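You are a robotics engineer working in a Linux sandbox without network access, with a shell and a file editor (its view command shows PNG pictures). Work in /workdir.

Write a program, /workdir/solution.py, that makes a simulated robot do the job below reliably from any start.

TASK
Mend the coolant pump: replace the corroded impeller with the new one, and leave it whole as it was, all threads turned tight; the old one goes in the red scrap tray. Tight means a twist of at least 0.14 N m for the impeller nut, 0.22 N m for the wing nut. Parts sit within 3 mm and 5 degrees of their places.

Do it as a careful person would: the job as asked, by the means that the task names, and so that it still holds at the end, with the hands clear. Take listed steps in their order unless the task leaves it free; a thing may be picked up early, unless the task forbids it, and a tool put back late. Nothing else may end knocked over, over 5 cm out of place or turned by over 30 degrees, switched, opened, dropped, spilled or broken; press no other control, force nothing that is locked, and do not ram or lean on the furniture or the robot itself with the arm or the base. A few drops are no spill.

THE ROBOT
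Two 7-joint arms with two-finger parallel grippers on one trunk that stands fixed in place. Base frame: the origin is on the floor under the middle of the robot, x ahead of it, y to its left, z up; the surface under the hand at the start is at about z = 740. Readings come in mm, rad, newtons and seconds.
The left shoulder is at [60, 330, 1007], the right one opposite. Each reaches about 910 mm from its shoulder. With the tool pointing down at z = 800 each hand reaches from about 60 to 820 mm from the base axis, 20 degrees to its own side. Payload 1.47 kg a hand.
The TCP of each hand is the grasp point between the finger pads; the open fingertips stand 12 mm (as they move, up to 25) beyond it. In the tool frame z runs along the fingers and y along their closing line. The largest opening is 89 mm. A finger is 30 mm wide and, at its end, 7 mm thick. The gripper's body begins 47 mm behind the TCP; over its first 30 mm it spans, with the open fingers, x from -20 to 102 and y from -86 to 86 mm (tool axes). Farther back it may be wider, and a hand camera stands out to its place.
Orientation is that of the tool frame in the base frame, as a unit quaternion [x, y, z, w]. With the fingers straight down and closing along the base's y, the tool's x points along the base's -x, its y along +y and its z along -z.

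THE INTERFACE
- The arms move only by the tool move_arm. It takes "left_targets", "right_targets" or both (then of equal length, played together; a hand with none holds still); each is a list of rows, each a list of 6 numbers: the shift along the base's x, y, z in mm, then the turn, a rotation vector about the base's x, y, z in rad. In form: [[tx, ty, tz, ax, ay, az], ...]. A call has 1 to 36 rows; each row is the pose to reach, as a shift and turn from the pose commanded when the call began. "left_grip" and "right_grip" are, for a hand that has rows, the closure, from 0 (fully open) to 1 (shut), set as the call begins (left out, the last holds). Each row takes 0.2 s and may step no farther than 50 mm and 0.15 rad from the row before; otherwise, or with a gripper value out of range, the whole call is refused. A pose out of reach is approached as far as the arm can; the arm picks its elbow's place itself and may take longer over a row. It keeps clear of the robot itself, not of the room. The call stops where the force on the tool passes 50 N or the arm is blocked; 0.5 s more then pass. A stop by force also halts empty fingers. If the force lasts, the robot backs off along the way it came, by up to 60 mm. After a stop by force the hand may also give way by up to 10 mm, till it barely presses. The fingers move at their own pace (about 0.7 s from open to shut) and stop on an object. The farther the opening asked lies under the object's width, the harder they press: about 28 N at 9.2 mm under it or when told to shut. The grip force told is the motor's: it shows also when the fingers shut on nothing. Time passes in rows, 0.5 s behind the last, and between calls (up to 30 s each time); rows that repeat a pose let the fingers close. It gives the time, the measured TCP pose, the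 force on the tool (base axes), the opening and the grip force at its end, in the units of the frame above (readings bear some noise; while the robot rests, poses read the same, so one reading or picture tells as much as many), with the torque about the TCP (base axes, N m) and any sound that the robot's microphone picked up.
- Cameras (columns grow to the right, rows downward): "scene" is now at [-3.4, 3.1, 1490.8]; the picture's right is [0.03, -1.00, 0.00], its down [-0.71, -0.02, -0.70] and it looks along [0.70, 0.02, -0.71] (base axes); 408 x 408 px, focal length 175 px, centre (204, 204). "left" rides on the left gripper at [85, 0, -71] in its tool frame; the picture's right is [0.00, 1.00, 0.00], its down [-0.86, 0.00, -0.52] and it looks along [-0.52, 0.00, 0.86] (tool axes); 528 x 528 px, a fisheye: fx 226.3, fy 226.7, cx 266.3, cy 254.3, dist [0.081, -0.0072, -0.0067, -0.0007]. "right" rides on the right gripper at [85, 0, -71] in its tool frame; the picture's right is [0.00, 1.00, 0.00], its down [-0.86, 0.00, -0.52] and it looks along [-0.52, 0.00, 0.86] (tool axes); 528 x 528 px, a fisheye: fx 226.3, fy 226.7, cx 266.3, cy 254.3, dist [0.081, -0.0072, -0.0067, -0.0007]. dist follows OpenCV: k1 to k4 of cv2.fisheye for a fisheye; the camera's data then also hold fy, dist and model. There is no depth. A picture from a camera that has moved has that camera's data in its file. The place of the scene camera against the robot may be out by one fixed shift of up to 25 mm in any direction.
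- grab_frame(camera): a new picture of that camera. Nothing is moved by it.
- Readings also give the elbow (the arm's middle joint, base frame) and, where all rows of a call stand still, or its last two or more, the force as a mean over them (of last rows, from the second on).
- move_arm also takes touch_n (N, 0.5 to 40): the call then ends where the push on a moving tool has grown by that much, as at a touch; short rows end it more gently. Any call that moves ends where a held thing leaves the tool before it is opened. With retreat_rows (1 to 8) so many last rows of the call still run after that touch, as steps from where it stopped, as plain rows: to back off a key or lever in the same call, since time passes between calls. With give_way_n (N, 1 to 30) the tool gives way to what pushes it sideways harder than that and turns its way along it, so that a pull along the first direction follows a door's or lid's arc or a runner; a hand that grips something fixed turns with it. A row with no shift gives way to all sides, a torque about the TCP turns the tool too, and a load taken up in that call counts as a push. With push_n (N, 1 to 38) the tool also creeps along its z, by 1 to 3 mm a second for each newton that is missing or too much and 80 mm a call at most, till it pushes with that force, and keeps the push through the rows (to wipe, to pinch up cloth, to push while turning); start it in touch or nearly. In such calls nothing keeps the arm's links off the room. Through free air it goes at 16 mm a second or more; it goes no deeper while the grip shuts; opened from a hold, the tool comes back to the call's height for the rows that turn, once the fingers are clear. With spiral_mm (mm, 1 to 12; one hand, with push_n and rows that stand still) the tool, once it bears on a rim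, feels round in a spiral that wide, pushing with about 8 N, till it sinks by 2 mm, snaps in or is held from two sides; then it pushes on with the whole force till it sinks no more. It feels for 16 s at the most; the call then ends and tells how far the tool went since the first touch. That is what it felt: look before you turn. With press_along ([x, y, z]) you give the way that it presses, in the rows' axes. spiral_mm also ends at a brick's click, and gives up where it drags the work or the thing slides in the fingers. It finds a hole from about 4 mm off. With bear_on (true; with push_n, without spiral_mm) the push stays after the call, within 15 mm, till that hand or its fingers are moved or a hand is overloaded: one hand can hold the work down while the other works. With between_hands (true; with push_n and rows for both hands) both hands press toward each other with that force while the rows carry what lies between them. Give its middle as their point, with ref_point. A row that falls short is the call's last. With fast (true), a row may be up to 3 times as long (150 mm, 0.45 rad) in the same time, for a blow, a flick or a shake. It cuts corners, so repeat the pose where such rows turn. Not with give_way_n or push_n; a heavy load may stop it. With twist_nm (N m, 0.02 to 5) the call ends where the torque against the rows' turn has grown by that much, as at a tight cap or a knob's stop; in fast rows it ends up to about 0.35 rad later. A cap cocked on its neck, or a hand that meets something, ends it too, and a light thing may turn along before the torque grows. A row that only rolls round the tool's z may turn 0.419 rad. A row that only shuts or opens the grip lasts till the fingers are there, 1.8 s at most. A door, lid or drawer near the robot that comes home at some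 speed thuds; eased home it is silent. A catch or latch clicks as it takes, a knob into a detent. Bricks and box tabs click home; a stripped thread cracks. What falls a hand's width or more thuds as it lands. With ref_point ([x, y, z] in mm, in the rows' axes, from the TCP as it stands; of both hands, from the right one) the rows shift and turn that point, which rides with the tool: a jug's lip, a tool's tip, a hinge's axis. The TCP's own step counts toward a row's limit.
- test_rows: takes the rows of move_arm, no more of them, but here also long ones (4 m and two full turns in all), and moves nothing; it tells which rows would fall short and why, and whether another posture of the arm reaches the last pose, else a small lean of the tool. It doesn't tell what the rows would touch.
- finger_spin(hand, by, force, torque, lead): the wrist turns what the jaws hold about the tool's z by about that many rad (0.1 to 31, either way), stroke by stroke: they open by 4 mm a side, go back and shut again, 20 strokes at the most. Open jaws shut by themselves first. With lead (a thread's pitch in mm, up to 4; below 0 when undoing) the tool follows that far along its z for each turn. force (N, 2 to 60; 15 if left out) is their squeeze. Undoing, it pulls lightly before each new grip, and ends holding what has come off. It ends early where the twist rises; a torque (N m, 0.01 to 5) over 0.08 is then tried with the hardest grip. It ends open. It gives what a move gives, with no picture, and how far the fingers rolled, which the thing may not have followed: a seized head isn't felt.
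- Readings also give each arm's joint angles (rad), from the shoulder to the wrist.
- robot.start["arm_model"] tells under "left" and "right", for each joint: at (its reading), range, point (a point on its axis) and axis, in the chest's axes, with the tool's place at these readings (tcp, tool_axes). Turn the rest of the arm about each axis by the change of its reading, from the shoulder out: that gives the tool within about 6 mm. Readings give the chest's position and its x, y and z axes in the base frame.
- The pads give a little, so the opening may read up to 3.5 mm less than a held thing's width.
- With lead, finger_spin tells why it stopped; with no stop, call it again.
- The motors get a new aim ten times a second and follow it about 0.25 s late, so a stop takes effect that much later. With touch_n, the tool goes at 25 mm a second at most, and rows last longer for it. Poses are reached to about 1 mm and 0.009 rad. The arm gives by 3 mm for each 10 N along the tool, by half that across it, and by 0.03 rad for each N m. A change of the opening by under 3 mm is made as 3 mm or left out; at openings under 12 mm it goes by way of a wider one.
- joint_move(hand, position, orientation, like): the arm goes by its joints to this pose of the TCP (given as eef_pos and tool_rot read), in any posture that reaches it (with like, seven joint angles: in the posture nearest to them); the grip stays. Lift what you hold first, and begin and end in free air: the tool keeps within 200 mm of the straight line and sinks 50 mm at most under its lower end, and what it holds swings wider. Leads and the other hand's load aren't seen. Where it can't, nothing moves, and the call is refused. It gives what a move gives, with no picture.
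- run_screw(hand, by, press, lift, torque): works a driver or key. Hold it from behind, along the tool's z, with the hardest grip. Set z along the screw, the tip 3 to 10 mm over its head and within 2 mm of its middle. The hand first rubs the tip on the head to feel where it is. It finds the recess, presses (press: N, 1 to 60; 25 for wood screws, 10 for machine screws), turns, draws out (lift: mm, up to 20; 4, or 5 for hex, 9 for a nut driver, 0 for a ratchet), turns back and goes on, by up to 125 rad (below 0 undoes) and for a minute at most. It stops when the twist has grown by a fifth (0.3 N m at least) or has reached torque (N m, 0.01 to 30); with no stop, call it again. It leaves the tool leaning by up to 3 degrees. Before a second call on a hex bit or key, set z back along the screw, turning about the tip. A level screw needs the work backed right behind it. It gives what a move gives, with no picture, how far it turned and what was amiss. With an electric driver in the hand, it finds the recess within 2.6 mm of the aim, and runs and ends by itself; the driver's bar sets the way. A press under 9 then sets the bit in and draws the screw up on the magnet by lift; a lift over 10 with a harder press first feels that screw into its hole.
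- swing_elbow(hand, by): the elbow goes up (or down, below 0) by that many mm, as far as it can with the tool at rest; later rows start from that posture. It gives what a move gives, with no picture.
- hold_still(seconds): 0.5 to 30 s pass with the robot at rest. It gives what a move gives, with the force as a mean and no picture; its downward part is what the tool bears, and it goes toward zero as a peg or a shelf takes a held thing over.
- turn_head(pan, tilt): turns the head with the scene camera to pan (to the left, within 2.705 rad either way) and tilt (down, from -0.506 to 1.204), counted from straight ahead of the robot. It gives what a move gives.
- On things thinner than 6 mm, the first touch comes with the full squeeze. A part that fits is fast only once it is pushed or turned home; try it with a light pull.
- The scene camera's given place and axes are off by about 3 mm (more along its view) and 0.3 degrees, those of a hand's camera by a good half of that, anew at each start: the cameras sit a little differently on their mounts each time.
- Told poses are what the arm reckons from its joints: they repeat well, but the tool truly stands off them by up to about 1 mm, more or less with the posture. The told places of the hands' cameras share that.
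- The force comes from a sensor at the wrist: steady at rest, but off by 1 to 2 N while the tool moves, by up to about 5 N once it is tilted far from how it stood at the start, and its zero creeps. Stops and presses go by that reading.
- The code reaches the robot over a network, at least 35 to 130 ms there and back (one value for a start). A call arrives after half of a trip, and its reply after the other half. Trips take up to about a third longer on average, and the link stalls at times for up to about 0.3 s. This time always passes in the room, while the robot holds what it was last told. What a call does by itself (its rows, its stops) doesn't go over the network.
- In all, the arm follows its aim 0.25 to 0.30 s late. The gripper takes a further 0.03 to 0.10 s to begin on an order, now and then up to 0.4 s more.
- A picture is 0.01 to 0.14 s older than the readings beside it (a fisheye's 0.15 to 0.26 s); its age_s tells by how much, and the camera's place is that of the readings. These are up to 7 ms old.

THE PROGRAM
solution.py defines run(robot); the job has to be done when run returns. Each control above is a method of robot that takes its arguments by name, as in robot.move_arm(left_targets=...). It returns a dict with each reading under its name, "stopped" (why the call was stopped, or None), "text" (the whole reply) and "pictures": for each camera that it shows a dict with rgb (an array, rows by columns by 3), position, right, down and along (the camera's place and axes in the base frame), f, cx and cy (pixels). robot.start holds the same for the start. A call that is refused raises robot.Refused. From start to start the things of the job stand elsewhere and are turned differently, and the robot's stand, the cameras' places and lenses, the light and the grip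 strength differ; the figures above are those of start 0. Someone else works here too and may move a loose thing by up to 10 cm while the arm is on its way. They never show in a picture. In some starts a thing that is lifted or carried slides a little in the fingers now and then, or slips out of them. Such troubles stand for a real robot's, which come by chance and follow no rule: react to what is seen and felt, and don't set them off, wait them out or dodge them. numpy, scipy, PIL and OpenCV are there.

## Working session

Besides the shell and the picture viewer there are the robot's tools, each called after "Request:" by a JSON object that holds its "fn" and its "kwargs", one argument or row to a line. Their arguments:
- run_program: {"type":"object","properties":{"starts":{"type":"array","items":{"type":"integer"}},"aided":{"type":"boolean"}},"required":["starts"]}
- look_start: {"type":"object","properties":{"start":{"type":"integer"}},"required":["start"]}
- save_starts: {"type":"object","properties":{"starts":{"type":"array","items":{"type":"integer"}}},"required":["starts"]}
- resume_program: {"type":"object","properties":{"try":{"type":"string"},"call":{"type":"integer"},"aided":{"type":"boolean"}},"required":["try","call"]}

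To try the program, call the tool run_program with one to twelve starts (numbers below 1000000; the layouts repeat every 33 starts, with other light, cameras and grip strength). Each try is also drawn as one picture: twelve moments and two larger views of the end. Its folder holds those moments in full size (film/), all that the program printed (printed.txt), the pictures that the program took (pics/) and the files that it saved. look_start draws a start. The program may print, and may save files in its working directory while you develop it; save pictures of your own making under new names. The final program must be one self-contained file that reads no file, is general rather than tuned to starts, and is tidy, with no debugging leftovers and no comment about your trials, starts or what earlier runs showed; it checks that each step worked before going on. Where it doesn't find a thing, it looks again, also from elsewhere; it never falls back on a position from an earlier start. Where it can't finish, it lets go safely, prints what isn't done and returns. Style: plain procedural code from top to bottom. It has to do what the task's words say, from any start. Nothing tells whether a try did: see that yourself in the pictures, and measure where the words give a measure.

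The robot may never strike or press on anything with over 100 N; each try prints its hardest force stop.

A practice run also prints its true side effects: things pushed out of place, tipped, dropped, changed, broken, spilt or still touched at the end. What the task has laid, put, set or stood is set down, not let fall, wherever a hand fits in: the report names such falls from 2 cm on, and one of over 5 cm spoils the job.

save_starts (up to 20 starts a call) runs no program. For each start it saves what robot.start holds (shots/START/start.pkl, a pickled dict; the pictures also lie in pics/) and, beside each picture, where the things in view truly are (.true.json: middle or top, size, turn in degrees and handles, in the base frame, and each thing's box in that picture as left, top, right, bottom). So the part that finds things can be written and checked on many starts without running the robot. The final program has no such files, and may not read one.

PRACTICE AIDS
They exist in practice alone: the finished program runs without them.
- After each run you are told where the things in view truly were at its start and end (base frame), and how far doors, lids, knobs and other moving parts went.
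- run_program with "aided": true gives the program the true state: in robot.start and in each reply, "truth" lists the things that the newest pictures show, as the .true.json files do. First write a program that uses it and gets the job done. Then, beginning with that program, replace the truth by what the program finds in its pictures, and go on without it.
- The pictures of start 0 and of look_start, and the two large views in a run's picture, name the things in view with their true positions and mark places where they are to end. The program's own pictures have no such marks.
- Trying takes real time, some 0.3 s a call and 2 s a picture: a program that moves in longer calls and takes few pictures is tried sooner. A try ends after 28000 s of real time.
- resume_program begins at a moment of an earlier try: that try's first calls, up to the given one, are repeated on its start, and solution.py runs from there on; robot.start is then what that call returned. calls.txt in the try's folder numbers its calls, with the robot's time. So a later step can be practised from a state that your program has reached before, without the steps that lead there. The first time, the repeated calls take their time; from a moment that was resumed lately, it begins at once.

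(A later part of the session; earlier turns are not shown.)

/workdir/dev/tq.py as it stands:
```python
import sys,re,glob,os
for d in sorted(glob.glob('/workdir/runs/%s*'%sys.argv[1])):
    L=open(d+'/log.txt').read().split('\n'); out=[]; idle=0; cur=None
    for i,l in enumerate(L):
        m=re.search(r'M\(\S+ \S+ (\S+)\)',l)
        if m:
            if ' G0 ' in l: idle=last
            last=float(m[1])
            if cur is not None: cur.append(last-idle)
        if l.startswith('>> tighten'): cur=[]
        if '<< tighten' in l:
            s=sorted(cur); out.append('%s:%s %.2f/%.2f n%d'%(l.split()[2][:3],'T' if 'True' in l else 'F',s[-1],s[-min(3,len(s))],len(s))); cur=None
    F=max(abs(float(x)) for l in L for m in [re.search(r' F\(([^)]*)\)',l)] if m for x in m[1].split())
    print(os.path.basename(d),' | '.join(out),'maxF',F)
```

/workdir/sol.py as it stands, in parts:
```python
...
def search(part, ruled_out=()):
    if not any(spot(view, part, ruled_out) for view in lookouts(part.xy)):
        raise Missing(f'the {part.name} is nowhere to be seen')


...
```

```bash
cd /workdir && grep -v "<< match\|test_rows ok" runs/033_start302/log.txt | sed -n '/STEP 6/,/STEP 8/p' | cut -c1-190 | head -120
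```

```text
==== STEP 6 put it in the scrap tray (call 211, t395)
  << tray_place(right) = None 
  << tray_place(left) = ((674.50 180.61) 2.43 0.00) 
>> park (right left)
  << free_spot(right left) = ((404.37 90.15) -4.77) 
>> set_down (right (404.4 90.1) 740.0 -4.8 0.0)
#213 t396 r n1 p(584.4 -49.2 899.5) y1.57 l0.000 F(0.7 -0.4 -0.9) M(0.05 0.11 -0.02) g18.9 j71.6  
#214 t398 r n6 p(404.3 90.0 899.7) y1.57 l0.003 F(0.5 0.0 -0.8) M(0.00 0.08 0.00) g18.9 j72.0  
#215 t399 r n1 p(404.3 90.0 899.8) y1.51 l0.000 F(0.4 0.2 -0.7) M(-0.02 0.07 -0.02) g18.9 j72.1  
#216 t400 r n3 p(403.9 89.6 823.8) y1.52 l0.000 F(0.4 0.0 -1.0) M(0.00 0.07 -0.01) g18.9 j72.0  
#217 t402 r n6 to4 p(404.5 89.5 797.0) y1.52 l0.003 F(0.1 -0.2 -0.4) M(0.04 0.01 -0.01) g18.9 j72.0  
#218 t405 r n13 to3 p(404.6 90.2 778.3) y1.52 l0.003 F(0.6 -0.1 0.0) M(0.03 0.07 -0.02) g18.9 j71.9 STOP:stopped in row 11 (right hand): the force on the tool change 
#219 t406 r n1 G36 p(404.6 90.2 778.4) y1.52 l0.003 F(0.3 -0.2 0.3) M(0.04 0.05 -0.02) g35.9 j71.9  
#220 t407 r n2 p(403.9 89.8 823.5) y1.52 l0.002 F(0.4 0.1 0.3) M(-0.02 0.07 0.00) g35.9 j72.0  
  << set_down(right) = True 
  << park(right left) = None 
  << tray_place(left) = ((674.50 180.61) 2.43 0.00) 
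>> fetch (left corroded_impeller 0.0)
#221 t408 r n2 p(404.1 89.8 899.6) y1.51 l0.003 F(0.7 -0.2 0.4) M(0.01 0.09 -0.01) g35.9 j72.0  
#222 t412 r n13 p(329.5 -380.8 1029.3) y1.51 l0.002 F(0.4 -0.1 0.5) M(0.01 0.06 -0.01) g35.9 j71.2  
#224 t413 l n2 G36 p(329.6 380.0 1029.7) y3.08 l0.003 F(-0.5 0.1 0.1) M(0.00 -0.08 -0.01) g35.9 j70.0  
#225 t416 l n9 p(404.3 90.5 899.3) y3.08 l0.002 F(-0.4 0.1 0.1) M(-0.01 -0.06 0.00) g35.9 j70.5  
#226 t418 l n3 p(404.1 89.8 823.5) y3.08 l0.003 F(-0.5 0.0 0.1) M(0.00 -0.08 -0.01) g35.9 j70.6  
#227 pic left
  << measure(corroded_impeller) = (407.46 90.55 4.66) 
  << inspect(corroded_impeller) = True (407.5 90.6) T(405 90 753) y-94.0 t0
>> grasp (left corroded_impeller 3.1 0.0)
#228 t419 l n1 p(407.1 90.3 823.5) y3.08 l0.003 F(-0.5 0.1 0.1) M(-0.01 -0.07 -0.01) g35.9 j70.6  
#229 t422 l n9 to4 p(407.2 90.2 778.0) y3.08 l0.002 F(-0.5 0.0 0.2) M(0.01 -0.07 0.00) g35.9 j70.6  
#230 t423 l n1 G0 p(407.1 90.2 778.1) y3.08 l0.003 F(-0.5 0.0 0.2) M(0.00 -0.07 0.00) g0.0 j70.6  
#231 t425 l n3 G36 p(407.1 91.0 823.5) y3.08 l0.002 F(-0.5 0.2 0.2) M(-0.02 -0.08 -0.01) g35.9 j70.6  
  << grasp(left corroded_impeller) = False 
#232 t426 l n2 G36 p(407.4 90.8 823.4) y3.08 l0.002 F(-0.5 0.0 0.1) M(0.01 -0.07 -0.01) g35.9 j70.6  
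#233 pic left
  << inspect(corroded_impeller) = False (407.5 90.6) T(380 43 753) y-94.0 t0
>> find (corroded_impeller ())
>> search (corroded_impeller ())
#235 t427 l n2 p(406.8 90.5 899.8) y3.08 l0.002 F(-0.6 0.0 0.0) M(0.02 -0.08 -0.01) g35.9 j70.5  
#236 t428 l n3 p(321.9 90.0 949.6) y3.08 l0.002 F(-0.1 -0.2 0.3) M(0.04 -0.02 0.00) g35.9 j70.6  
#237 t429 l n1 p(322.3 90.5 949.2) y-3.14 l0.003 F(-0.3 0.2 -0.2) M(-0.02 -0.03 -0.01) g35.9 j70.7  
#238 t430 l n2 p(322.2 90.5 949.2) y-3.14 l0.002 F(-0.5 0.1 0.0) M(0.00 -0.07 -0.01) g35.9 j70.7  
#239 pic left
  << spot(corroded_impeller) = True (382.8 44.3) T(380 43 753) y-94.0 t0
  << search(corroded_impeller) = None 
  << find(corroded_impeller) = None 
#241 t431 l n2 G36 p(322.1 90.3 949.2) y3.08 l0.003 F(-0.6 0.1 0.1) M(0.00 -0.08 -0.02) g35.9 j70.6  
#242 t433 l n3 p(382.6 43.9 899.0) y3.08 l0.002 F(-0.6 0.1 0.4) M(0.00 -0.09 -0.01) g35.9 j70.7  
#243 t434 l n3 p(382.3 44.0 823.3) y3.08 l0.002 F(-0.4 0.1 0.1) M(0.00 -0.05 -0.01) g35.9 j70.7  
#244 pic left
  << measure(corroded_impeller) = (382.31 43.41 4.66) 
  << inspect(corroded_impeller) = True (382.3 43.4) T(380 43 753) y-94.0 t0
>> grasp (left corroded_impeller 3.1 0.0)
#245 t435 l n1 p(382.2 42.9 823.5) y3.08 l0.003 F(-0.5 0.1 0.0) M(0.00 -0.07 -0.01) g35.9 j70.7  
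#246 t437 l n9 to4 p(382.2 43.1 778.2) y3.08 l0.002 F(-0.6 0.2 0.1) M(0.00 -0.08 -0.01) g35.9 j70.7  
#247 t439 l n1 G0 p(382.2 43.2 778.4) y3.08 l0.002 F(-0.9 -0.1 0.1) M(0.03 -0.10 -0.01) g18.9 j70.7  
  << grasp(left corroded_impeller) = True 
  << fetch(left corroded_impeller) = None 
  << tray_place(left) = ((674.50 180.61) 2.43 0.00) 
#249 t440 l n4 p(382.4 43.3 900.0) y3.08 l0.002 F(-0.7 0.1 -1.4) M(0.00 -0.09 -0.01) g18.9 j70.7  
#250 t441 l n2 p(382.5 43.4 898.9) y2.43 l0.004 F(-0.8 0.0 -1.3) M(0.01 -0.11 -0.01) g18.9 j70.0  
#251 t444 l n9 p(675.1 180.2 900.0) y2.43 l0.002 F(-0.4 -0.1 -1.3) M(0.02 -0.08 -0.01) g18.9 j7-0.5  
#252 t445 l n2 p(674.3 180.3 899.6) y2.43 l0.004 F(-0.5 0.1 -1.2) M(0.00 -0.07 -0.01) g18.9 j7-0.5  
#253 pic left
  << spot_tray() = True (670.2 182.1) A13134 [670.0, 180.0, 744.0]
>> set_down (left (674.5 180.6) 744.0 2.4 0.0)
#254 t446 l n3 p(673.7 180.2 826.7) y2.43 l0.004 F(-0.6 0.2 -1.3) M(-0.01 -0.08 -0.01) g18.9 j7-0.5  
#255 t448 l n6 to4 p(674.7 180.4 800.7) y2.43 l0.002 F(-0.7 0.0 -1.0) M(0.01 -0.10 -0.01) g18.9 j7-0.5  
#256 t451 l n13 to3 p(675.0 180.5 782.2) y2.43 l0.002 F(-0.6 0.2 0.2) M(0.02 -0.10 -0.01) g18.9 j7-0.5 STOP:stopped in row 12 (left hand): the force on the tool changed 
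#257 t452 l n1 G36 p(673.8 180.4 782.3) y2.43 l0.002 F(-0.5 0.0 0.1) M(0.01 -0.06 0.00) g35.9 j7-0.5  
#258 t453 l n2 p(674.1 180.6 827.6) y2.43 l0.003 F(-0.4 0.1 -0.3) M(0.00 -0.06 -0.01) g35.9 j7-0.5  
  << set_down(left) = True 
#260 t454 l n2 p(674.0 180.0 900.0) y2.43 l0.003 F(-0.5 0.2 0.1) M(-0.02 -0.06 0.00) g35.9 j7-0.5  
#261 t456 l n3 p(588.8 179.6 949.7) y2.43 l0.002 F(-0.5 0.0 0.4) M(0.01 -0.06 -0.02) g35.9 j7-0.4  
#262 t457 l n2 p(589.1 180.5 949.3) y-3.14 l0.002 F(-0.8 0.0 0.0) M(0.01 -0.11 -0.01) g35.9 j70.3  
#263 t458 l n2 p(589.1 180.4 949.4) y-3.14 l0.000 F(-0.6 0.1 0.2) M(-0.01 -0.08 -0.01) g35.9 j70.3  
#264 pic left
  << spot_tray() = True (672.0 180.7) A14766 [670.0, 180.0, 744.0]
  << lies_in_tray() = True 
==== STEP 7 fit the new impeller (call 264, t458)
>> fetch (right new_impeller)
#265 t461 l n9 p(329.7 379.7 1029.0) y-3.14 l0.002 F(-0.5 -0.1 0.1) M(0.02 -0.06 -0.01) g35.9 j70.0  
#267 t464 r n11 G36 p(660.3 -210.9 898.9) y1.52 l0.004 F(0.7 0.3 -0.1) M(-0.03 0.10 -0.02) g35.9 j72.1  
#268 t465 r n3 p(660.0 -211.1 823.4) y1.52 l0.003 F(0.7 -0.6 0.8) M(0.06 0.09 -0.01) g35.9 j72.1  
#269 pic right
  << measure(new_impeller) = (657.70 -214.56 0.00) 
  << inspect(new_impeller) = True (657.7 -214.6) T(659 -214 753) y80.0 t0
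>> grasp (right new_impeller -4.8 0.0)
#270 t466 r n1 p(657.7 -214.4 823.4) y1.52 l0.003 F(0.5 -0.1 0.6) M(0.00 0.08 -0.02) g35.9 j72.1  
#271 t468 r n9 to4 p(657.4 -214.9 778.5) y1.52 l0.000 F(0.6 -0.1 0.7) M(0.01 0.10 -0.01) g35.9 j72.1  
#272 t470 r n1 G0 p(657.4 -215.1 778.4) y1.52 l0.003 F(0.9 -0.1 0.9) M(0.00 0.13 -0.01) g18.9 j72.1  
  << grasp(right new_impeller) = True 
  << fetch(right new_impeller) = None 
>> offer (right new_impeller -1.6 (0.0 0.0) False)
#274 t471 r n4 p(657.6 -215.0 899.2) y1.52 l0.002 F(0.1 -0.5 -0.7) M(0.07 0.00 -0.02) g18.9 j72.1  
#275 t474 r n5 p(584.2 -49.9 899.3) y1.52 l0.003 F(0.3 -0.3 -0.9) M(0.04 0.04 -0.01) g18.9 j72.4  
#276 t476 r n8 p(584.5 -50.7 899.3) y-1.57 l0.004 F(0.5 0.0 -1.0) M(0.00 0.06 -0.01) g18.9 j7-0.6  
#277 t477 r n2 p(584.5 -50.6 899.5) y-1.57 l0.002 F(0.6 -0.1 -0.9) M(0.00 0.08 -0.01) g18.9 j7-0.6  
#278 t478 r n2 p(584.6 -49.4 898.9) y-1.57 l0.002 F(0.7 -0.4 -0.8) M(0.06 0.11 0.00) g18.9 j7-0.6  
#279 pic right
  << measure(new_impeller) = (584.79 -52.18 3.20) 
  << in_hand(right) = None T(585 -51 873) y-97.0 t0
  << offer(right new_impeller) = False 
>> park (right right)
  << free_spot(right right) = ((424.37 -349.85) -1.52) 
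>> set_down (right (424.4 -349.9) 740.0 -1.5 0.0)
#281 t481 r n9 p(424.3 -349.9 898.9) y-1.57 l0.004 F(0.5 0.0 -1.2) M(0.00 0.06 -0.01) g18.9 j7-0.9  
#282 t482 r n1 p(424.3 -349.7 899.0) y-1.52 l0.004 F(0.4 -0.1 -0.5) M(0.01 0.05 -0.01) g18.9 j7-0.9  
#283 t483 r n3 p(424.1 -349.4 823.4) y-1.52 l0.004 F(0.7 -0.4 -1.1) M(0.06 0.09 -0.02) g18.9 j7-0.9  
#284 t485 r n6 to4 p(424.1 -349.0 795.7) y-1.52 l0.004 F(0.5 -0.4 -0.3) M(0.06 0.07 -0.01) g18.9 j7-0.8  
#285 t488 r n13 to3 p(424.5 -349.3 779.0) y-1.52 l0.004 F(0.4 0.0 0.4) M(-0.06 0.02 -0.01) g18.9 j7-0.8 STOP:stopped in row 11 (right hand): the force on the tool change 
#286 t489 r n1 G36 p(424.5 -349.3 779.0) y-1.52 l0.004 F(0.2 0.1 0.5) M(-0.01 0.02 -0.01) g35.9 j7-0.8  
#287 t490 r n2 p(423.9 -349.6 824.3) y-1.52 l0.004 F(0.0 -0.7 0.8) M(0.09 0.00 -0.01) g35.9 j7-0.9  
  << set_down(right) = True 
  << park(right right) = None 
>> fetch (right new_impeller)
#288 t491 r n2 G36 p(424.1 -349.5 824.1) y-1.52 l0.004 F(0.2 -0.6 0.8) M(0.09 0.03 -0.02) g35.9 j7-0.9  
#289 pic right
  << measure(new_impeller) = (424.72 -352.08 3.25) 
  << inspect(new_impeller) = True (424.7 -352.1) T(425 -351 753) y-95.0 t0
>> grasp (right new_impeller -1.5 0.0)
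```

```bash
cd /workdir && cp sol.py dev/sol_v4.py && cat sol.py dev/debug.py > solution.py
```

```text
(no output)
```

Request:
{"fn": "run_program", "kwargs": {
  "starts": [309,310,311,312,313,314,315,316,317,318,319,320],
  "aided": true
}}

```text
start 309: the program ran to its end; ended at 1021 s after 624 calls; force stops 0; side effects: none; picture: runs/034_start309/film.png
truly, at the start (base frame, mm): new impeller middle [600.0, -213.0, 753.0], turned 45.0 degrees; pump cover middle [585.0, 50.0, 837.0], turned -90.0 degrees; wing nut middle [585.0, 110.0, 836.0], turned -90.0 degrees; wing nut middle [585.0, -10.0, 836.0], turned -90.0 degrees; red scrap tray top [670.0, 280.0, 744.0], turned -90.0 degrees; scrap tray middle [670.0, 280.0, 752.0], turned -90.0 degrees
truly, at the end (base frame, mm): pump cover middle [585.0, 51.0, 837.0], turned -90.0 degrees; impeller nut middle [585.0, 50.0, 837.0], turned 72.0 degrees; wing nut middle [585.0, 110.0, 836.0], turned -83.0 degrees; wing nut middle [585.0, -10.0, 836.0], turned 41.0 degrees; corroded impeller middle [669.0, 275.0, 757.0], turned -93.0 degrees; red scrap tray top [670.0, 280.0, 744.0], turned -90.0 degrees
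The impeller nut slipped out of the fingers.
The pump is mended and the corroded impeller lies in the scrap tray.

start 310: the program ran to its end; ended at 889 s after 506 calls; force stops 0; side effects: none; picture: runs/034_start310/film.png
truly, at the start (base frame, mm): new impeller middle [783.0, -113.0, 753.0], turned 46.0 degrees; pump cover middle [635.0, -100.0, 837.0], turned -90.0 degrees; wing nut middle [635.0, -40.0, 836.0], turned -90.0 degrees; wing nut middle [635.0, -160.0, 836.0], turned -90.0 degrees; red scrap tray top [609.0, 26.0, 744.0], turned -171.0 degrees; scrap tray middle [609.0, 26.0, 752.0], turned -171.0 degrees
truly, at the end (base frame, mm): new impeller middle [635.0, -100.0, 818.0], turned -67.0 degrees; pump cover middle [635.0, -99.0, 837.0], turned -90.0 degrees; impeller nut middle [635.0, -100.0, 837.0], turned -99.0 degrees; wing nut middle [635.0, -40.0, 836.0], turned 91.0 degrees; wing nut middle [635.0, -160.0, 836.0], turned 103.0 degrees; corroded impeller middle [609.0, 25.0, 757.0], turned 71.0 degrees; red scrap tray top [609.0, 26.0, 744.0], turned -171.0 degrees
The pump is mended and the corroded impeller lies in the scrap tray.

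start 311: the program ran to its end; ended at 859 s after 504 calls; force stops 0; side effects: none; picture: runs/034_start311/film.png
truly, at the start (base frame, mm): new impeller middle [498.0, 170.0, 753.0], turned 148.0 degrees; pump cover middle [585.0, 100.0, 837.0], turned -90.0 degrees; wing nut middle [585.0, 160.0, 836.0], turned -90.0 degrees; wing nut middle [585.0, 40.0, 836.0], turned -90.0 degrees; red scrap tray top [670.0, 330.0, 744.0], turned -90.0 degrees; scrap tray middle [670.0, 330.0, 752.0], turned -90.0 degrees
truly, at the end (base frame, mm): pump cover middle [585.0, 100.0, 837.0], turned -90.0 degrees; impeller nut middle [585.0, 100.0, 837.0], turned -104.0 degrees; wing nut middle [585.0, 160.0, 836.0], turned 95.0 degrees; wing nut middle [585.0, 40.0, 836.0], turned 102.0 degrees; corroded impeller middle [672.0, 329.0, 757.0], turned 100.0 degrees; red scrap tray top [670.0, 330.0, 744.0], turned -90.0 degrees; scrap tray middle [670.0, 330.0, 752.0], turned -90.0 degrees
The pump is mended and the corroded impeller lies in the scrap tray.

start 312: the program ran to its end; ended at 907 s after 511 calls; force stops 0; side effects: none; picture: runs/034_start312/film.png
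truly, at the start (base frame, mm): new impeller middle [770.0, -76.0, 753.0], turned -56.0 degrees; pump cover middle [635.0, 0.0, 837.0], turned -90.0 degrees; wing nut middle [635.0, 60.0, 836.0], turned -90.0 degrees; wing nut middle [635.0, -60.0, 836.0], turned -90.0 degrees; red scrap tray top [720.0, 230.0, 744.0], turned -90.0 degrees
truly, at the end (base frame, mm): pump cover middle [635.0, -1.0, 837.0], turned -90.0 degrees; impeller nut middle [635.0, 0.0, 837.0], turned -89.0 degrees; wing nut middle [635.0, 60.0, 836.0], turned 92.0 degrees; wing nut middle [635.0, -60.0, 836.0], turned 100.0 degrees; corroded impeller middle [727.0, 230.0, 757.0], turned -93.0 degrees; red scrap tray top [720.0, 230.0, 744.0], turned -90.0 degrees
The pump is mended and the corroded impeller lies in the scrap tray.

start 313: the program ran to its end; ended at 878 s after 512 calls; force stops 0; side effects: none; picture: runs/034_start313/film.png
truly, at the start (base frame, mm): new impeller middle [535.0, 74.0, 753.0], turned -143.0 degrees; pump cover middle [585.0, -50.0, 837.0], turned -90.0 degrees; impeller nut middle [585.0, -50.0, 837.0], turned -90.0 degrees; wing nut middle [585.0, 10.0, 836.0], turned -90.0 degrees; wing nut middle [585.0, -110.0, 836.0], turned -90.0 degrees; red scrap tray top [670.0, 180.0, 744.0], turned -90.0 degrees; scrap tray middle [670.0, 180.0, 752.0], turned -90.0 degrees
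truly, at the end (base frame, mm): pump cover middle [585.0, -50.0, 837.0], turned -90.0 degrees; impeller nut middle [585.0, -50.0, 837.0], turned -106.0 degrees; wing nut middle [585.0, 10.0, 836.0], turned 95.0 degrees; wing nut middle [585.0, -110.0, 836.0], turned -80.0 degrees; corroded impeller middle [672.0, 180.0, 757.0], turned -94.0 degrees; red scrap tray top [670.0, 180.0, 744.0], turned -90.0 degrees
The pump is mended and the corroded impeller lies in the scrap tray.

start 314: the program ran to its end; ended at 908 s after 517 calls; force stops 0; side effects: none; picture: runs/034_start314/film.png
truly, at the start (base frame, mm): new impeller middle [619.0, -196.0, 753.0], turned -43.0 degrees; pump cover middle [585.0, -50.0, 837.0], turned -90.0 degrees; wing nut middle [585.0, 10.0, 836.0], turned -90.0 degrees; wing nut middle [585.0, -110.0, 836.0], turned -90.0 degrees; red scrap tray top [670.0, 180.0, 744.0], turned -90.0 degrees
truly, at the end (base frame, mm): pump cover middle [585.0, -50.0, 837.0], turned -90.0 degrees; impeller nut middle [585.0, -50.0, 837.0], turned -107.0 degrees; wing nut middle [585.0, 10.0, 836.0], turned 22.0 degrees; wing nut middle [585.0, -110.0, 836.0], turned 104.0 degrees; corroded impeller middle [674.0, 186.0, 757.0], turned -130.0 degrees; red scrap tray top [670.0, 180.0, 744.0], turned -90.0 degrees
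The pump is mended and the corroded impeller lies in the scrap tray.

start 315: the program ran to its end; ended at 978 s after 613 calls; force stops 0; side effects: none; picture: runs/034_start315/film.png
truly, at the start (base frame, mm): new impeller middle [631.0, -119.0, 753.0], turned 95.0 degrees; pump cover middle [585.0, 0.0, 837.0], turned -90.0 degrees; impeller nut middle [585.0, 0.0, 837.0], turned -90.0 degrees; wing nut middle [585.0, 60.0, 836.0], turned -90.0 degrees; wing nut middle [585.0, -60.0, 836.0], turned -90.0 degrees; red scrap tray top [670.0, 230.0, 744.0], turned -90.0 degrees
truly, at the end (base frame, mm): pump cover middle [586.0, 0.0, 837.0], turned -90.0 degrees; impeller nut middle [585.0, 0.0, 837.0], turned -88.0 degrees; wing nut middle [585.0, 60.0, 836.0], turned 90.0 degrees; wing nut middle [585.0, -60.0, 836.0], turned 101.0 degrees; corroded impeller middle [669.0, 231.0, 757.0], turned -83.0 degrees; red scrap tray top [670.0, 230.0, 744.0], turned -90.0 degrees
The corroded impeller slipped out of the fingers.
The pump is mended and the corroded impeller lies in the scrap tray.

start 316: the program ran to its end; ended at 509 s after 288 calls; force stops 0; side effects: none; picture: runs/034_start316/film.png
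truly, at the start (base frame, mm): new impeller middle [515.0, 45.0, 753.0], turned 8.0 degrees; pump cover middle [685.0, 50.0, 837.0], turned -90.0 degrees; wing nut middle [685.0, 110.0, 836.0], turned -90.0 degrees; wing nut middle [685.0, -10.0, 836.0], turned -90.0 degrees; red scrap tray top [770.0, 280.0, 744.0], turned -90.0 degrees
truly, at the end (base frame, mm): new impeller middle [446.0, 50.0, 753.0], turned 7.0 degrees; pump cover middle [505.0, 329.0, 758.0], turned -90.0 degrees; impeller nut middle [425.0, 149.0, 747.0], turned -92.0 degrees; wing nut middle [506.0, 189.0, 750.0], turned -95.0 degrees; wing nut middle [505.0, -90.0, 750.0], turned -96.0 degrees; corroded impeller middle [777.0, 283.0, 757.0], turned -31.0 degrees; red scrap tray top [770.0, 280.0, 744.0], turned -90.0 degrees
Stopped: the left arm does not reach far enough.
Not done: fit the new impeller; tighten the impeller nut; fit the cover; tighten one wing nut; tighten the other wing nut; check the work.

start 317: the program ran to its end; ended at 897 s after 511 calls; force stops 0; side effects: none; picture: runs/034_start317/film.png
truly, at the start (base frame, mm): new impeller middle [468.0, 1.0, 753.0], turned -94.0 degrees; pump cover middle [585.0, 100.0, 837.0], turned -90.0 degrees; impeller nut middle [585.0, 100.0, 837.0], turned -90.0 degrees; wing nut middle [585.0, 160.0, 836.0], turned -90.0 degrees; wing nut middle [585.0, 40.0, 836.0], turned -90.0 degrees; red scrap tray top [670.0, 330.0, 744.0], turned -90.0 degrees; scrap tray middle [670.0, 330.0, 752.0], turned -90.0 degrees
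truly, at the end (base frame, mm): pump cover middle [586.0, 100.0, 837.0], turned -90.0 degrees; impeller nut middle [585.0, 100.0, 837.0], turned -112.0 degrees; wing nut middle [585.0, 160.0, 836.0], turned 98.0 degrees; wing nut middle [585.0, 40.0, 836.0], turned 102.0 degrees; corroded impeller middle [672.0, 334.0, 757.0], turned -92.0 degrees; red scrap tray top [670.0, 330.0, 744.0], turned -90.0 degrees; scrap tray middle [670.0, 330.0, 752.0], turned -90.0 degrees
The pump is mended and the corroded impeller lies in the scrap tray.

start 318: the program ran to its end; ended at 909 s after 547 calls; force stops 0; side effects: none; picture: runs/034_start318/film.png
truly, at the start (base frame, mm): new impeller middle [725.0, -239.0, 753.0], turned 136.0 degrees; pump cover middle [635.0, 0.0, 837.0], turned -90.0 degrees; wing nut middle [635.0, 60.0, 836.0], turned -90.0 degrees; wing nut middle [635.0, -60.0, 836.0], turned -90.0 degrees; red scrap tray top [720.0, 230.0, 744.0], turned -90.0 degrees; scrap tray middle [720.0, 230.0, 752.0], turned -90.0 degrees
truly, at the end (base frame, mm): pump cover middle [635.0, 0.0, 837.0], turned -90.0 degrees; impeller nut middle [635.0, 0.0, 837.0], turned -99.0 degrees; wing nut middle [635.0, 60.0, 836.0], turned 96.0 degrees; wing nut middle [635.0, -60.0, 836.0], turned 99.0 degrees; corroded impeller middle [725.0, 233.0, 757.0], turned -93.0 degrees; red scrap tray top [720.0, 230.0, 744.0], turned -90.0 degrees
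The new impeller slipped out of the fingers.
The new impeller slipped out of the fingers.
The new impeller slipped out of the fingers.
The pump is mended and the corroded impeller lies in the scrap tray.

start 319: the program ran to its end; ended at 887 s after 529 calls; force stops 0; side effects: none; picture: runs/034_start319/film.png
truly, at the start (base frame, mm): new impeller middle [557.0, -139.0, 753.0], turned 5.0 degrees; pump cover middle [635.0, -50.0, 837.0], turned -90.0 degrees; wing nut middle [635.0, 10.0, 836.0], turned -90.0 degrees; wing nut middle [635.0, -110.0, 836.0], turned -90.0 degrees; red scrap tray top [605.0, 104.0, 744.0], turned 65.0 degrees; scrap tray middle [605.0, 104.0, 752.0], turned 65.0 degrees
truly, at the end (base frame, mm): pump cover middle [635.0, -50.0, 837.0], turned -90.0 degrees; impeller nut middle [635.0, -50.0, 837.0], turned -94.0 degrees; wing nut middle [635.0, 10.0, 836.0], turned 91.0 degrees; wing nut middle [635.0, -110.0, 836.0], turned 109.0 degrees; corroded impeller middle [604.0, 107.0, 757.0], turned 50.0 degrees; red scrap tray top [605.0, 104.0, 744.0], turned 65.0 degrees
The pump is mended and the corroded impeller lies in the scrap tray.

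start 320: the program ran to its end; ended at 234 s after 121 calls; force stops 1, the hardest at 50 N; side effects: none; picture: runs/034_start320/film.png
truly, at the start (base frame, mm): new impeller middle [448.0, -62.0, 753.0], turned -163.0 degrees; pump cover middle [585.0, -50.0, 837.0], turned -90.0 degrees; wing nut middle [585.0, 10.0, 836.0], turned -90.0 degrees; wing nut middle [585.0, -110.0, 836.0], turned -90.0 degrees; red scrap tray top [616.0, 94.0, 744.0], turned -178.0 degrees; scrap tray middle [616.0, 94.0, 752.0], turned -178.0 degrees
truly, at the end (base frame, mm): new impeller middle [448.0, -62.0, 753.0], turned -163.0 degrees; pump cover middle [585.0, -50.0, 837.0], turned -90.0 degrees; impeller nut middle [585.0, -50.0, 837.0], turned -90.0 degrees; wing nut middle [405.0, -190.0, 750.0], turned -95.0 degrees; wing nut middle [585.0, -110.0, 843.0], turned -88.0 degrees; red scrap tray top [616.0, 94.0, 744.0], turned -178.0 degrees
Stopped: the right hand was stopped: stopped in row 9 (right hand): the force on the tool passed its limit at 50 N (the readings are from after the stop); the commanded pose is now the measured one.
Not done: take off the second wing nut; take off the cover; take off the impeller nut; pull the corroded impeller; put it in the scrap tray; fit the new impeller; tighten the impeller nut; fit the cover; tighten one wing nut; tighten the other wing nut; check the work.
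```

```bash
cd /workdir; python3 dev/tq.py 034; echo; grep -v "<< match\|<< measure\|test_rows ok" runs/034_start320/log.txt | tail -32 | cut -c1-200
```

```text
034_start309 imp:T 0.19/0.18 n10 | sec:T 0.40/0.25 n8 | fir:T 0.37/0.22 n13 maxF 9.3
034_start310 imp:T 0.19/0.19 n12 | sec:T 0.38/0.19 n11 | fir:T 0.50/0.30 n12 maxF 7.9
034_start311 imp:T 0.21/0.17 n10 | sec:T 0.42/0.23 n11 | fir:T 0.41/0.27 n14 maxF 11.5
034_start312 imp:T 0.20/0.17 n10 | sec:T 0.43/0.28 n11 | fir:T 0.48/0.33 n15 maxF 9.7
034_start313 imp:T 0.22/0.18 n12 | sec:T 0.41/0.21 n11 | fir:T 0.37/0.24 n15 maxF 8.4
034_start314 imp:T 0.22/0.16 n10 | sec:T 0.42/0.23 n10 | fir:T 0.41/0.26 n11 maxF 9.0
034_start315 imp:T 0.19/0.18 n10 | sec:T 0.40/0.28 n11 | fir:T 0.46/0.27 n16 maxF 8.9
034_start316  maxF 7.7
034_start317 imp:T 0.22/0.18 n10 | sec:T 0.39/0.19 n11 | fir:T 0.39/0.23 n12 maxF 8.8
034_start318 imp:T 0.24/0.17 n10 | sec:T 0.46/0.33 n12 | fir:T 0.38/0.26 n14 maxF 8.2
034_start319 imp:T 0.21/0.18 n10 | sec:T 0.48/0.33 n8 | fir:T 0.43/0.29 n14 maxF 9.4
034_start320  maxF 7.6

#90 t165 r n1 G0 p(584.9 -110.5 854.2) y1.57 l0.002 F(0.4 -0.9 0.2) M(-0.04 0.06 -0.02) g15.7 j72.3  
#91 t167 r n9 p(584.8 -109.5 854.9) y-1.58 l0.006 F(4.5 1.7 -4.9) M(-0.02 -0.10 -0.02) g15.7 j7-0.6  
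#92 t170 r n9 G50 p(584.6 -110.2 853.9) y1.56 l0.002 F(0.6 0.2 -0.2) M(-0.02 0.07 0.00) g50.0 j72.3  
#93 t172 r n1 G0 p(584.8 -109.9 854.4) y1.57 l0.006 F(2.6 1.1 0.2) M(-0.03 -0.11 -0.01) g15.7 j72.3  
#94 t174 r n9 p(585.0 -110.1 855.0) y-1.58 l0.008 F(5.5 2.6 -4.9) M(-0.01 -0.09 -0.03) g15.7 j7-0.6  
#95 t178 r n9 G50 p(584.5 -109.3 855.5) y1.57 l0.007 F(0.2 -0.1 0.3) M(0.01 0.03 0.01) g50.0 j72.3  
#96 t179 r n1 G0 p(585.0 -109.4 855.3) y1.57 l0.007 F(1.6 0.2 0.2) M(0.00 0.01 -0.01) g15.7 j72.3  
#97 t181 r n9 p(584.7 -110.3 856.2) y-1.57 l0.004 F(3.4 1.6 -5.7) M(-0.01 -0.02 -0.03) g15.7 j7-0.6  
#98 t184 r n9 G50 p(584.6 -110.1 855.5) y1.56 l0.002 F(0.7 -0.3 -0.1) M(0.04 0.07 0.01) g50.0 j72.3  
#99 t186 r n1 G0 p(585.0 -109.9 855.6) y1.57 l0.002 F(2.4 0.2 0.3) M(0.00 0.01 -0.03) g15.7 j72.3  
#100 t188 r n9 p(584.8 -110.1 856.2) y-1.58 l0.008 F(5.4 1.9 -4.2) M(-0.03 -0.06 -0.02) g15.7 j7-0.6  
#101 t191 r n9 G50 p(584.3 -109.6 856.3) y1.57 l0.004 F(0.1 0.4 0.3) M(-0.03 0.02 0.01) g50.0 j72.3  
#102 t192 r n1 G0 p(585.0 -109.6 856.5) y1.57 l0.002 F(2.7 0.7 0.0) M(0.00 0.02 -0.03) g15.7 j72.3  
#103 t195 r n9 p(585.0 -110.4 857.3) y-1.57 l0.006 F(4.7 2.1 -7.3) M(0.04 -0.02 -0.02) g15.7 j7-0.6  
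#104 t198 r n9 G50 p(584.4 -109.7 857.3) y1.56 l0.003 F(0.6 -0.3 -0.1) M(0.04 0.10 -0.01) g50.0 j72.3  
#105 t199 r n1 G0 p(584.9 -109.6 856.8) y1.57 l0.000 F(2.8 -0.1 0.2) M(0.00 -0.02 -0.03) g15.7 j72.3  
#106 t202 r n9 p(584.9 -110.3 857.3) y-1.57 l0.002 F(4.1 0.9 -6.3) M(0.00 -0.06 -0.04) g15.7 j7-0.6  
#107 t205 r n9 G50 p(584.7 -110.7 857.8) y1.56 l0.004 F(0.6 0.3 0.0) M(-0.06 0.09 0.00) g50.0 j72.3  
#108 t206 r n1 G0 p(585.0 -110.3 857.2) y1.57 l0.002 F(1.7 0.3 0.5) M(-0.01 0.02 -0.02) g16.0 j72.3  
#109 t209 r n9 p(585.0 -109.5 857.8) y-1.57 l0.004 F(5.9 2.5 -4.6) M(0.05 -0.04 -0.03) g15.7 j7-0.6  
#110 t212 r n9 G50 p(584.7 -109.8 857.7) y1.56 l0.004 F(0.6 -0.2 0.3) M(0.02 0.08 0.00) g50.0 j72.3  
#111 t213 r n1 G0 p(585.1 -109.3 857.9) y1.57 l0.003 F(3.4 0.7 0.1) M(0.01 0.07 0.02) g16.0 j72.3  
#112 t216 r n9 p(584.9 -110.4 858.5) y-1.57 l0.004 F(3.7 1.6 -7.1) M(-0.02 -0.03 -0.04) g15.7 j7-0.6  
#113 t219 r n9 G50 p(584.5 -110.2 858.0) y1.56 l0.003 F(0.4 -0.1 -0.1) M(0.00 0.06 0.00) g49.7 j72.3  
#114 t220 r n1 G0 p(585.1 -109.6 858.6) y1.57 l0.003 F(2.6 0.8 0.1) M(-0.06 0.02 -0.02) g16.0 j72.3  
#115 t223 r n9 p(584.9 -110.4 859.2) y-1.57 l0.004 F(3.6 1.0 -6.6) M(-0.03 -0.03 -0.03) g15.7 j7-0.6  
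#116 t226 r n9 G50 p(584.1 -109.5 859.4) y1.57 l0.006 F(0.3 0.2 0.1) M(-0.03 0.03 -0.01) g49.7 j72.3  
#117 t227 r n1 G0 p(585.2 -109.6 859.8) y1.57 l0.002 F(2.7 0.9 0.2) M(-0.05 -0.03 -0.03) g16.0 j72.3  
#118 t230 r n9 p(585.0 -110.3 862.0) y-1.58 l0.013 F(-3.3 -0.3 0.0) M(-0.06 0.09 0.01) g16.0 j7-0.6 STOP:stopped in row 9 (right hand): the force on the tool passed  
#119 t231 r n1 G36 p(586.9 -110.4 862.9) y-1.59 l0.022 F(0.3 0.2 0.1) M(-0.03 0.04 0.00) g35.6 j7-0.6  
#120 t232 r n1 p(586.5 -109.5 901.6) y-1.59 l0.021 F(0.0 0.6 0.7) M(-0.08 0.00 -0.01) g35.6 j7-0.6  
#121 t234 r n10 p(331.5 -379.9 1030.1) y-1.59 l0.020 F(0.3 -0.1 0.0) M(0.02 0.05 0.00) g35.6 j7-0.9  
```

```bash
cd /workdir && grep -v "<< match\|<< measure\|test_rows ok" runs/034_start316/log.txt | sed -n '/STEP 7/,$p' | cut -c1-230 | tail -42
```

```text
==== STEP 7 fit the new impeller (call 269, t480)
>> fetch (left new_impeller)
#271 t482 l n9 G36 p(516.2 45.5 899.2) y3.14 l0.008 F(0.4 0.6 0.0) M(-0.08 0.05 0.01) g36.1 j71.2  
#272 t483 l n1 p(516.2 45.5 899.6) y3.08 l0.004 F(-0.5 0.1 0.4) M(-0.01 -0.07 0.00) g36.1 j71.2  
#273 t484 l n3 p(516.3 45.7 823.6) y3.08 l0.004 F(-0.5 0.6 0.3) M(-0.09 -0.07 0.01) g36.1 j71.2  
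#274 pic left
  << inspect(new_impeller) = True (515.0 45.4) T(515 45 753) y8.0 t0
>> grasp (left new_impeller 3.1 0.0)
#275 t485 l n1 p(515.2 45.6 823.9) y3.08 l0.004 F(-0.5 0.5 0.0) M(-0.07 -0.07 0.01) g36.1 j71.2  
#276 t488 l n9 to4 p(515.1 45.3 778.5) y3.08 l0.004 F(-0.1 0.2 0.2) M(-0.03 -0.01 0.01) g36.1 j71.2  
#277 t489 l n1 G0 p(515.1 45.4 778.8) y3.08 l0.004 F(-0.2 0.5 0.2) M(-0.06 0.03 0.01) g18.6 j71.2  
  << grasp(left new_impeller) = True 
  << fetch(left new_impeller) = None 
>> offer (left new_impeller 4.7 (0.0 0.0) False)
#278 test_rows left hand would fall short: row 7 (row 7: joint 1 at its end (1 is at the shoulder); short by 3.0 mm and 0.0 rad; another posture of the arm reaches the last pose)
#279 t496 l n33 to6 p(514.7 45.3 899.6) y3.08 l0.004 F(-0.4 0.4 -1.6) M(-0.05 -0.06 0.01) g18.6 j71.2  
>> park (left left)
  << free_spot(left left) = ((445.92 50.43) 3.08) 
>> set_down (left (445.9 50.4) 740.0 3.1 0.0)
#281 t498 l n2 p(445.5 50.7 899.8) y3.08 l0.004 F(-0.6 0.5 -1.4) M(-0.07 -0.07 0.01) g18.6 j71.3  
#282 t499 l n3 p(445.4 50.6 823.1) y3.08 l0.002 F(-0.4 0.3 -1.1) M(-0.04 -0.06 0.01) g18.6 j71.4  
#283 t501 l n6 to4 p(445.5 49.8 796.9) y3.08 l0.002 F(-0.6 0.5 -1.3) M(-0.08 -0.08 0.01) g18.6 j71.4  
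#284 t504 l n13 to3 p(445.8 50.1 779.0) y3.08 l0.000 F(-0.6 0.1 0.2) M(-0.06 -0.11 0.01) g18.6 j71.4 STOP:stopped in row 11 (left hand): the force on the tool changed 
#285 t504 l n1 G36 p(445.8 50.1 779.0) y3.08 l0.000 F(-0.8 0.5 0.2) M(-0.07 -0.12 0.01) g36.1 j71.4  
#286 t506 l n2 p(446.1 50.5 824.0) y3.08 l0.002 F(-0.1 0.4 0.5) M(-0.06 -0.03 0.01) g36.1 j71.4  
  << set_down(left) = True 
  << park(left left) = None 
#287 t507 l n2 p(445.5 50.2 899.6) y3.08 l0.002 F(0.1 0.4 -0.2) M(-0.05 0.00 0.01) g36.1 j71.3  
#288 t509 l n10 p(329.1 379.9 1029.5) y3.08 l0.002 F(0.0 0.2 -0.3) M(-0.03 -0.01 0.01) g36.1 j70.9  
```

```bash
cd /workdir && sed -n 116,122p runs/034_start320/calls.txt | cut -c1-400; grep -h "passed its limit" runs/0[23]*/log.txt | cut -c1-160; python3 - <<'E'
import re,glob,os,numpy as np
for d in sorted(glob.glob('runs/03[34]_*')):
    L=open(d+'/log.txt').read().split('\n'); out=[]; step=None; J={}
    for l in L:
        if l.startswith('===='): step=int(l.split()[2])
        m=re.search(r't\d+ ([lr]) n(9|11) .*p\((\S+) (\S+) (8[4-8]\S+)\) y(\S+) .* j7(\S+)',l)
        if m and abs(abs(float(m[6]))-1.57)<0.05: J.setdefault((step,m[1]),[]).append(float(m[7]))
    print(os.path.basename(d)[-3:],' '.join('%d%s:%.1f..%.1f'%(k[0],k[1],min(v),max(v)) for k,v in J.items()))
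E
```

```text
116 225.9 s move_arm
117 227.2 s move_arm
118 229.7 s move_arm
119 230.7 s move_arm
120 231.6 s move_arm
121 234.3 s move_arm
297 1r:-1.1..1.9 2r:-1.1..1.9 4r:-0.9..2.1 8r:-1.0..2.0 10r:-1.2..1.8 11r:-1.2..1.8
298 1l:-1.1..1.9 2l:-1.2..1.8 4l:-0.5..2.5 8l:-1.2..1.7 10l:-1.0..1.9 11l:-0.9..2.1
299 1r:-1.0..2.0 2r:-0.7..2.1 4r:-1.4..1.5 8r:-0.6..2.3 10r:-0.6..2.3 11r:-0.5..2.6
300 1l:-1.0..1.9 2l:-1.0..2.0 4l:-0.6..2.5 8l:-0.6..2.5 10l:-1.0..2.0 11l:-0.9..2.0
301 1r:-0.9..2.1 2r:-0.6..2.3 4r:-1.3..1.6 8r:-0.5..2.5 10r:-0.5..2.5 11r:-0.4..2.7
302 1r:-0.9..2.1 2r:-0.7..2.3 4r:-1.3..1.6 7r:2.3..2.3 8r:-1.0..1.9 10r:-1.1..1.9 11r:-1.3..1.7
303 1r:-0.9..2.0 2r:-0.8..2.1 4r:-1.3..1.6 8r:-1.0..1.9 10r:-1.2..1.7 11r:-1.3..1.7
304 1l:-1.0..2.0 2r:-1.0..2.0 4r:-0.8..2.2 8r:-1.0..2.0 10r:-1.0..1.9 11l:-1.1..1.9
305 1r:-0.9..2.1 2r:-0.6..2.3 4r:-1.4..1.6 8r:-1.0..2.0 10r:-1.2..1.8 11r:-0.5..2.5
306 1l:-1.0..2.0 2l:-1.1..1.9 4l:-0.5..2.6 7l:-1.1..-1.1 8l:-0.6..2.3 10l:-0.5..2.5 11l:-0.5..2.4
307 1l:-1.0..1.9 2l:-1.0..2.0 4l:-1.4..1.7 8l:-0.6..2.5 10l:-1.1..1.9 11l:-1.0..1.9
308 1l:-1.1..1.9 2l:-1.2..1.7 4l:-0.5..2.5 8l:-1.1..1.8 10l:-1.0..1.9 11l:-0.9..2.1
309 1l:-1.1..1.9 2l:-1.1..1.8 4l:-0.5..2.5 8l:-0.5..2.7 10l:-0.4..2.6 11l:-0.5..2.5
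310 1r:-1.0..1.9 2r:-1.0..2.0 4r:-1.4..1.5 8r:-0.9..2.0 10r:-0.9..2.0 11r:-1.0..1.9
311 1l:-1.2..1.8 2l:-1.3..1.6 4l:-0.6..2.4 8l:-0.5..2.5 10l:-0.5..2.6 11l:-0.6..2.3
312 1l:-1.0..1.9 2l:-1.0..2.0 4l:-1.3..1.7 7l:-0.6..-0.6 8l:-0.6..2.5 10l:-1.1..1.9 11l:-1.0..1.9
313 1r:-0.9..2.1 2r:-0.7..2.3 4r:-1.3..1.6 8r:-0.5..2.4 10r:-0.5..2.5 11r:-0.4..2.6
314 1r:-0.9..2.1 2r:-0.7..2.2 4r:-1.4..1.6 8r:-1.0..1.9 10r:-1.2..1.7 11r:-0.5..2.5
315 1l:-1.0..2.0 2l:-1.1..1.9 4l:-0.5..2.6 8l:-1.1..2.3 10l:-0.5..2.5 11l:-1.3..1.6
316 1r:-1.0..2.0 2l:-1.4..1.6 4l:-1.4..1.7
317 1l:-1.2..1.8 2l:-1.4..1.6 4l:-1.6..1.4 7l:-0.6..-0.6 8l:-1.2..2.2 10l:-0.6..2.3 11l:-1.4..1.4
318 1l:-1.0..1.9 2l:-1.0..2.0 4l:-1.4..1.7 8l:-0.8..2.1 10l:-0.8..2.2 11l:-0.7..2.3
319 1r:-0.9..2.0 2r:-0.8..2.1 4r:-1.3..1.6 8r:-0.9..2.0 10r:-1.2..1.8 11r:-1.3..1.7
320 1r:-0.9..2.1 2r:-0.6..2.3
```

```bash
cd /workdir && for r in 309 314; do echo "## $r"; grep -v "<< match\|<< measure\|test_rows ok" runs/034_start$r/log.txt | awk '/>> screw_on/{p=1} p{print} /<< screw_on/{p=0}' | grep -v " G0 \| G50 \| G36 " | awk '/>> screw_on/{printf "\n%s: ", $4} /^#/{match($0,/p\([^)]*\) y[-0-9.]*/); s=substr($0,RSTART,RLENGTH); split(s,a," "); if ($0 ~ / tw/) printf "%s%s%s ", a[3], a[4], ($0 ~ /STOP/ ? "!" : ""); else last=a[3] a[4]} /<< tighten/{printf "[T %s] ", last}'; echo; done; grep "back_off.*strokes" runs/034_start309/log.txt runs/034_start314/log.txt | cut -c1-120
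```

```text
## 309

impeller_nut): 
impeller_nut): 862.9)y1.57 862.3)y1.56 862.2)y1.57 861.6)y1.57 861.0)y1.56 860.4)y1.57 860.0)y1.57 858.6)y1.56 858.7)y1.56 857.7)y1.57 857.5)y-1.66! [T 857.4)y-2.25] 
second_wing_nut): 858.4)y1.57 857.6)y1.56 857.0)y1.56 856.5)y1.57 855.8)y1.57 855.1)y1.57 855.0)y1.57 854.4)y1.57 854.1)y1.57 853.2)y1.57 852.5)y1.57 852.5)y-2.33! [T 852.6)y-2.79] 
first_wing_nut): 859.0)y1.57 858.0)y1.56 857.5)y1.57 857.4)y1.57 856.3)y1.57 856.0)y1.57 855.4)y1.57 854.7)y1.57 854.2)y1.57 853.8)y1.56 852.9)y1.97! [T 852.9)y-1.81] 
## 314

impeller_nut): 865.2)y1.57 864.9)y1.57 864.2)y1.57 863.2)y1.57 863.0)y1.57 862.2)y1.57 862.1)y1.58 860.9)y1.57 860.5)y1.57 859.4)y1.57 860.2)y-1.67! [T 860.1)y-2.26] 
second_wing_nut): 859.2)y1.57 858.8)y1.57 858.1)y1.57 857.2)y1.57 856.8)y1.57 855.8)y1.57 855.5)y1.57 854.6)y1.57 854.1)y1.57 853.8)y1.57 853.4)y2.03! [T 853.3)y1.44] 
first_wing_nut): 860.9)y1.57 860.4)y1.58 859.4)y1.58 859.1)y1.58 858.2)y1.57 857.7)y1.57 856.8)y1.57 856.5)y1.57 856.0)y1.57 855.5)y1.57 854.2)y1.57 854.9)y-2.48! [T 854.9)y-3.13] 
runs/034_start309/log.txt:  << back_off(left first_wing_nut) = None strokes 12 home (584.96 109.65)
runs/034_start309/log.txt:  << back_off(left second_wing_nut) = None strokes 12 home (585.31 -9.96)
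runs/034_start309/log.txt:  << back_off(left impeller_nut) = None strokes 12 home (584.94 49.21)
runs/034_start309/log.txt:  << back_off(left impeller_nut) = None strokes 12 home (584.94 49.21)
runs/034_start314/log.txt:  << back_off(right first_wing_nut) = None strokes 12 home (585.15 9.79)
runs/034_start314/log.txt:  << back_off(right second_wing_nut) = None strokes 12 home (585.32 -110.38)
runs/034_start314/log.txt:  << back_off(right impeller_nut) = None strokes 12 home (585.07 -50.34)
```

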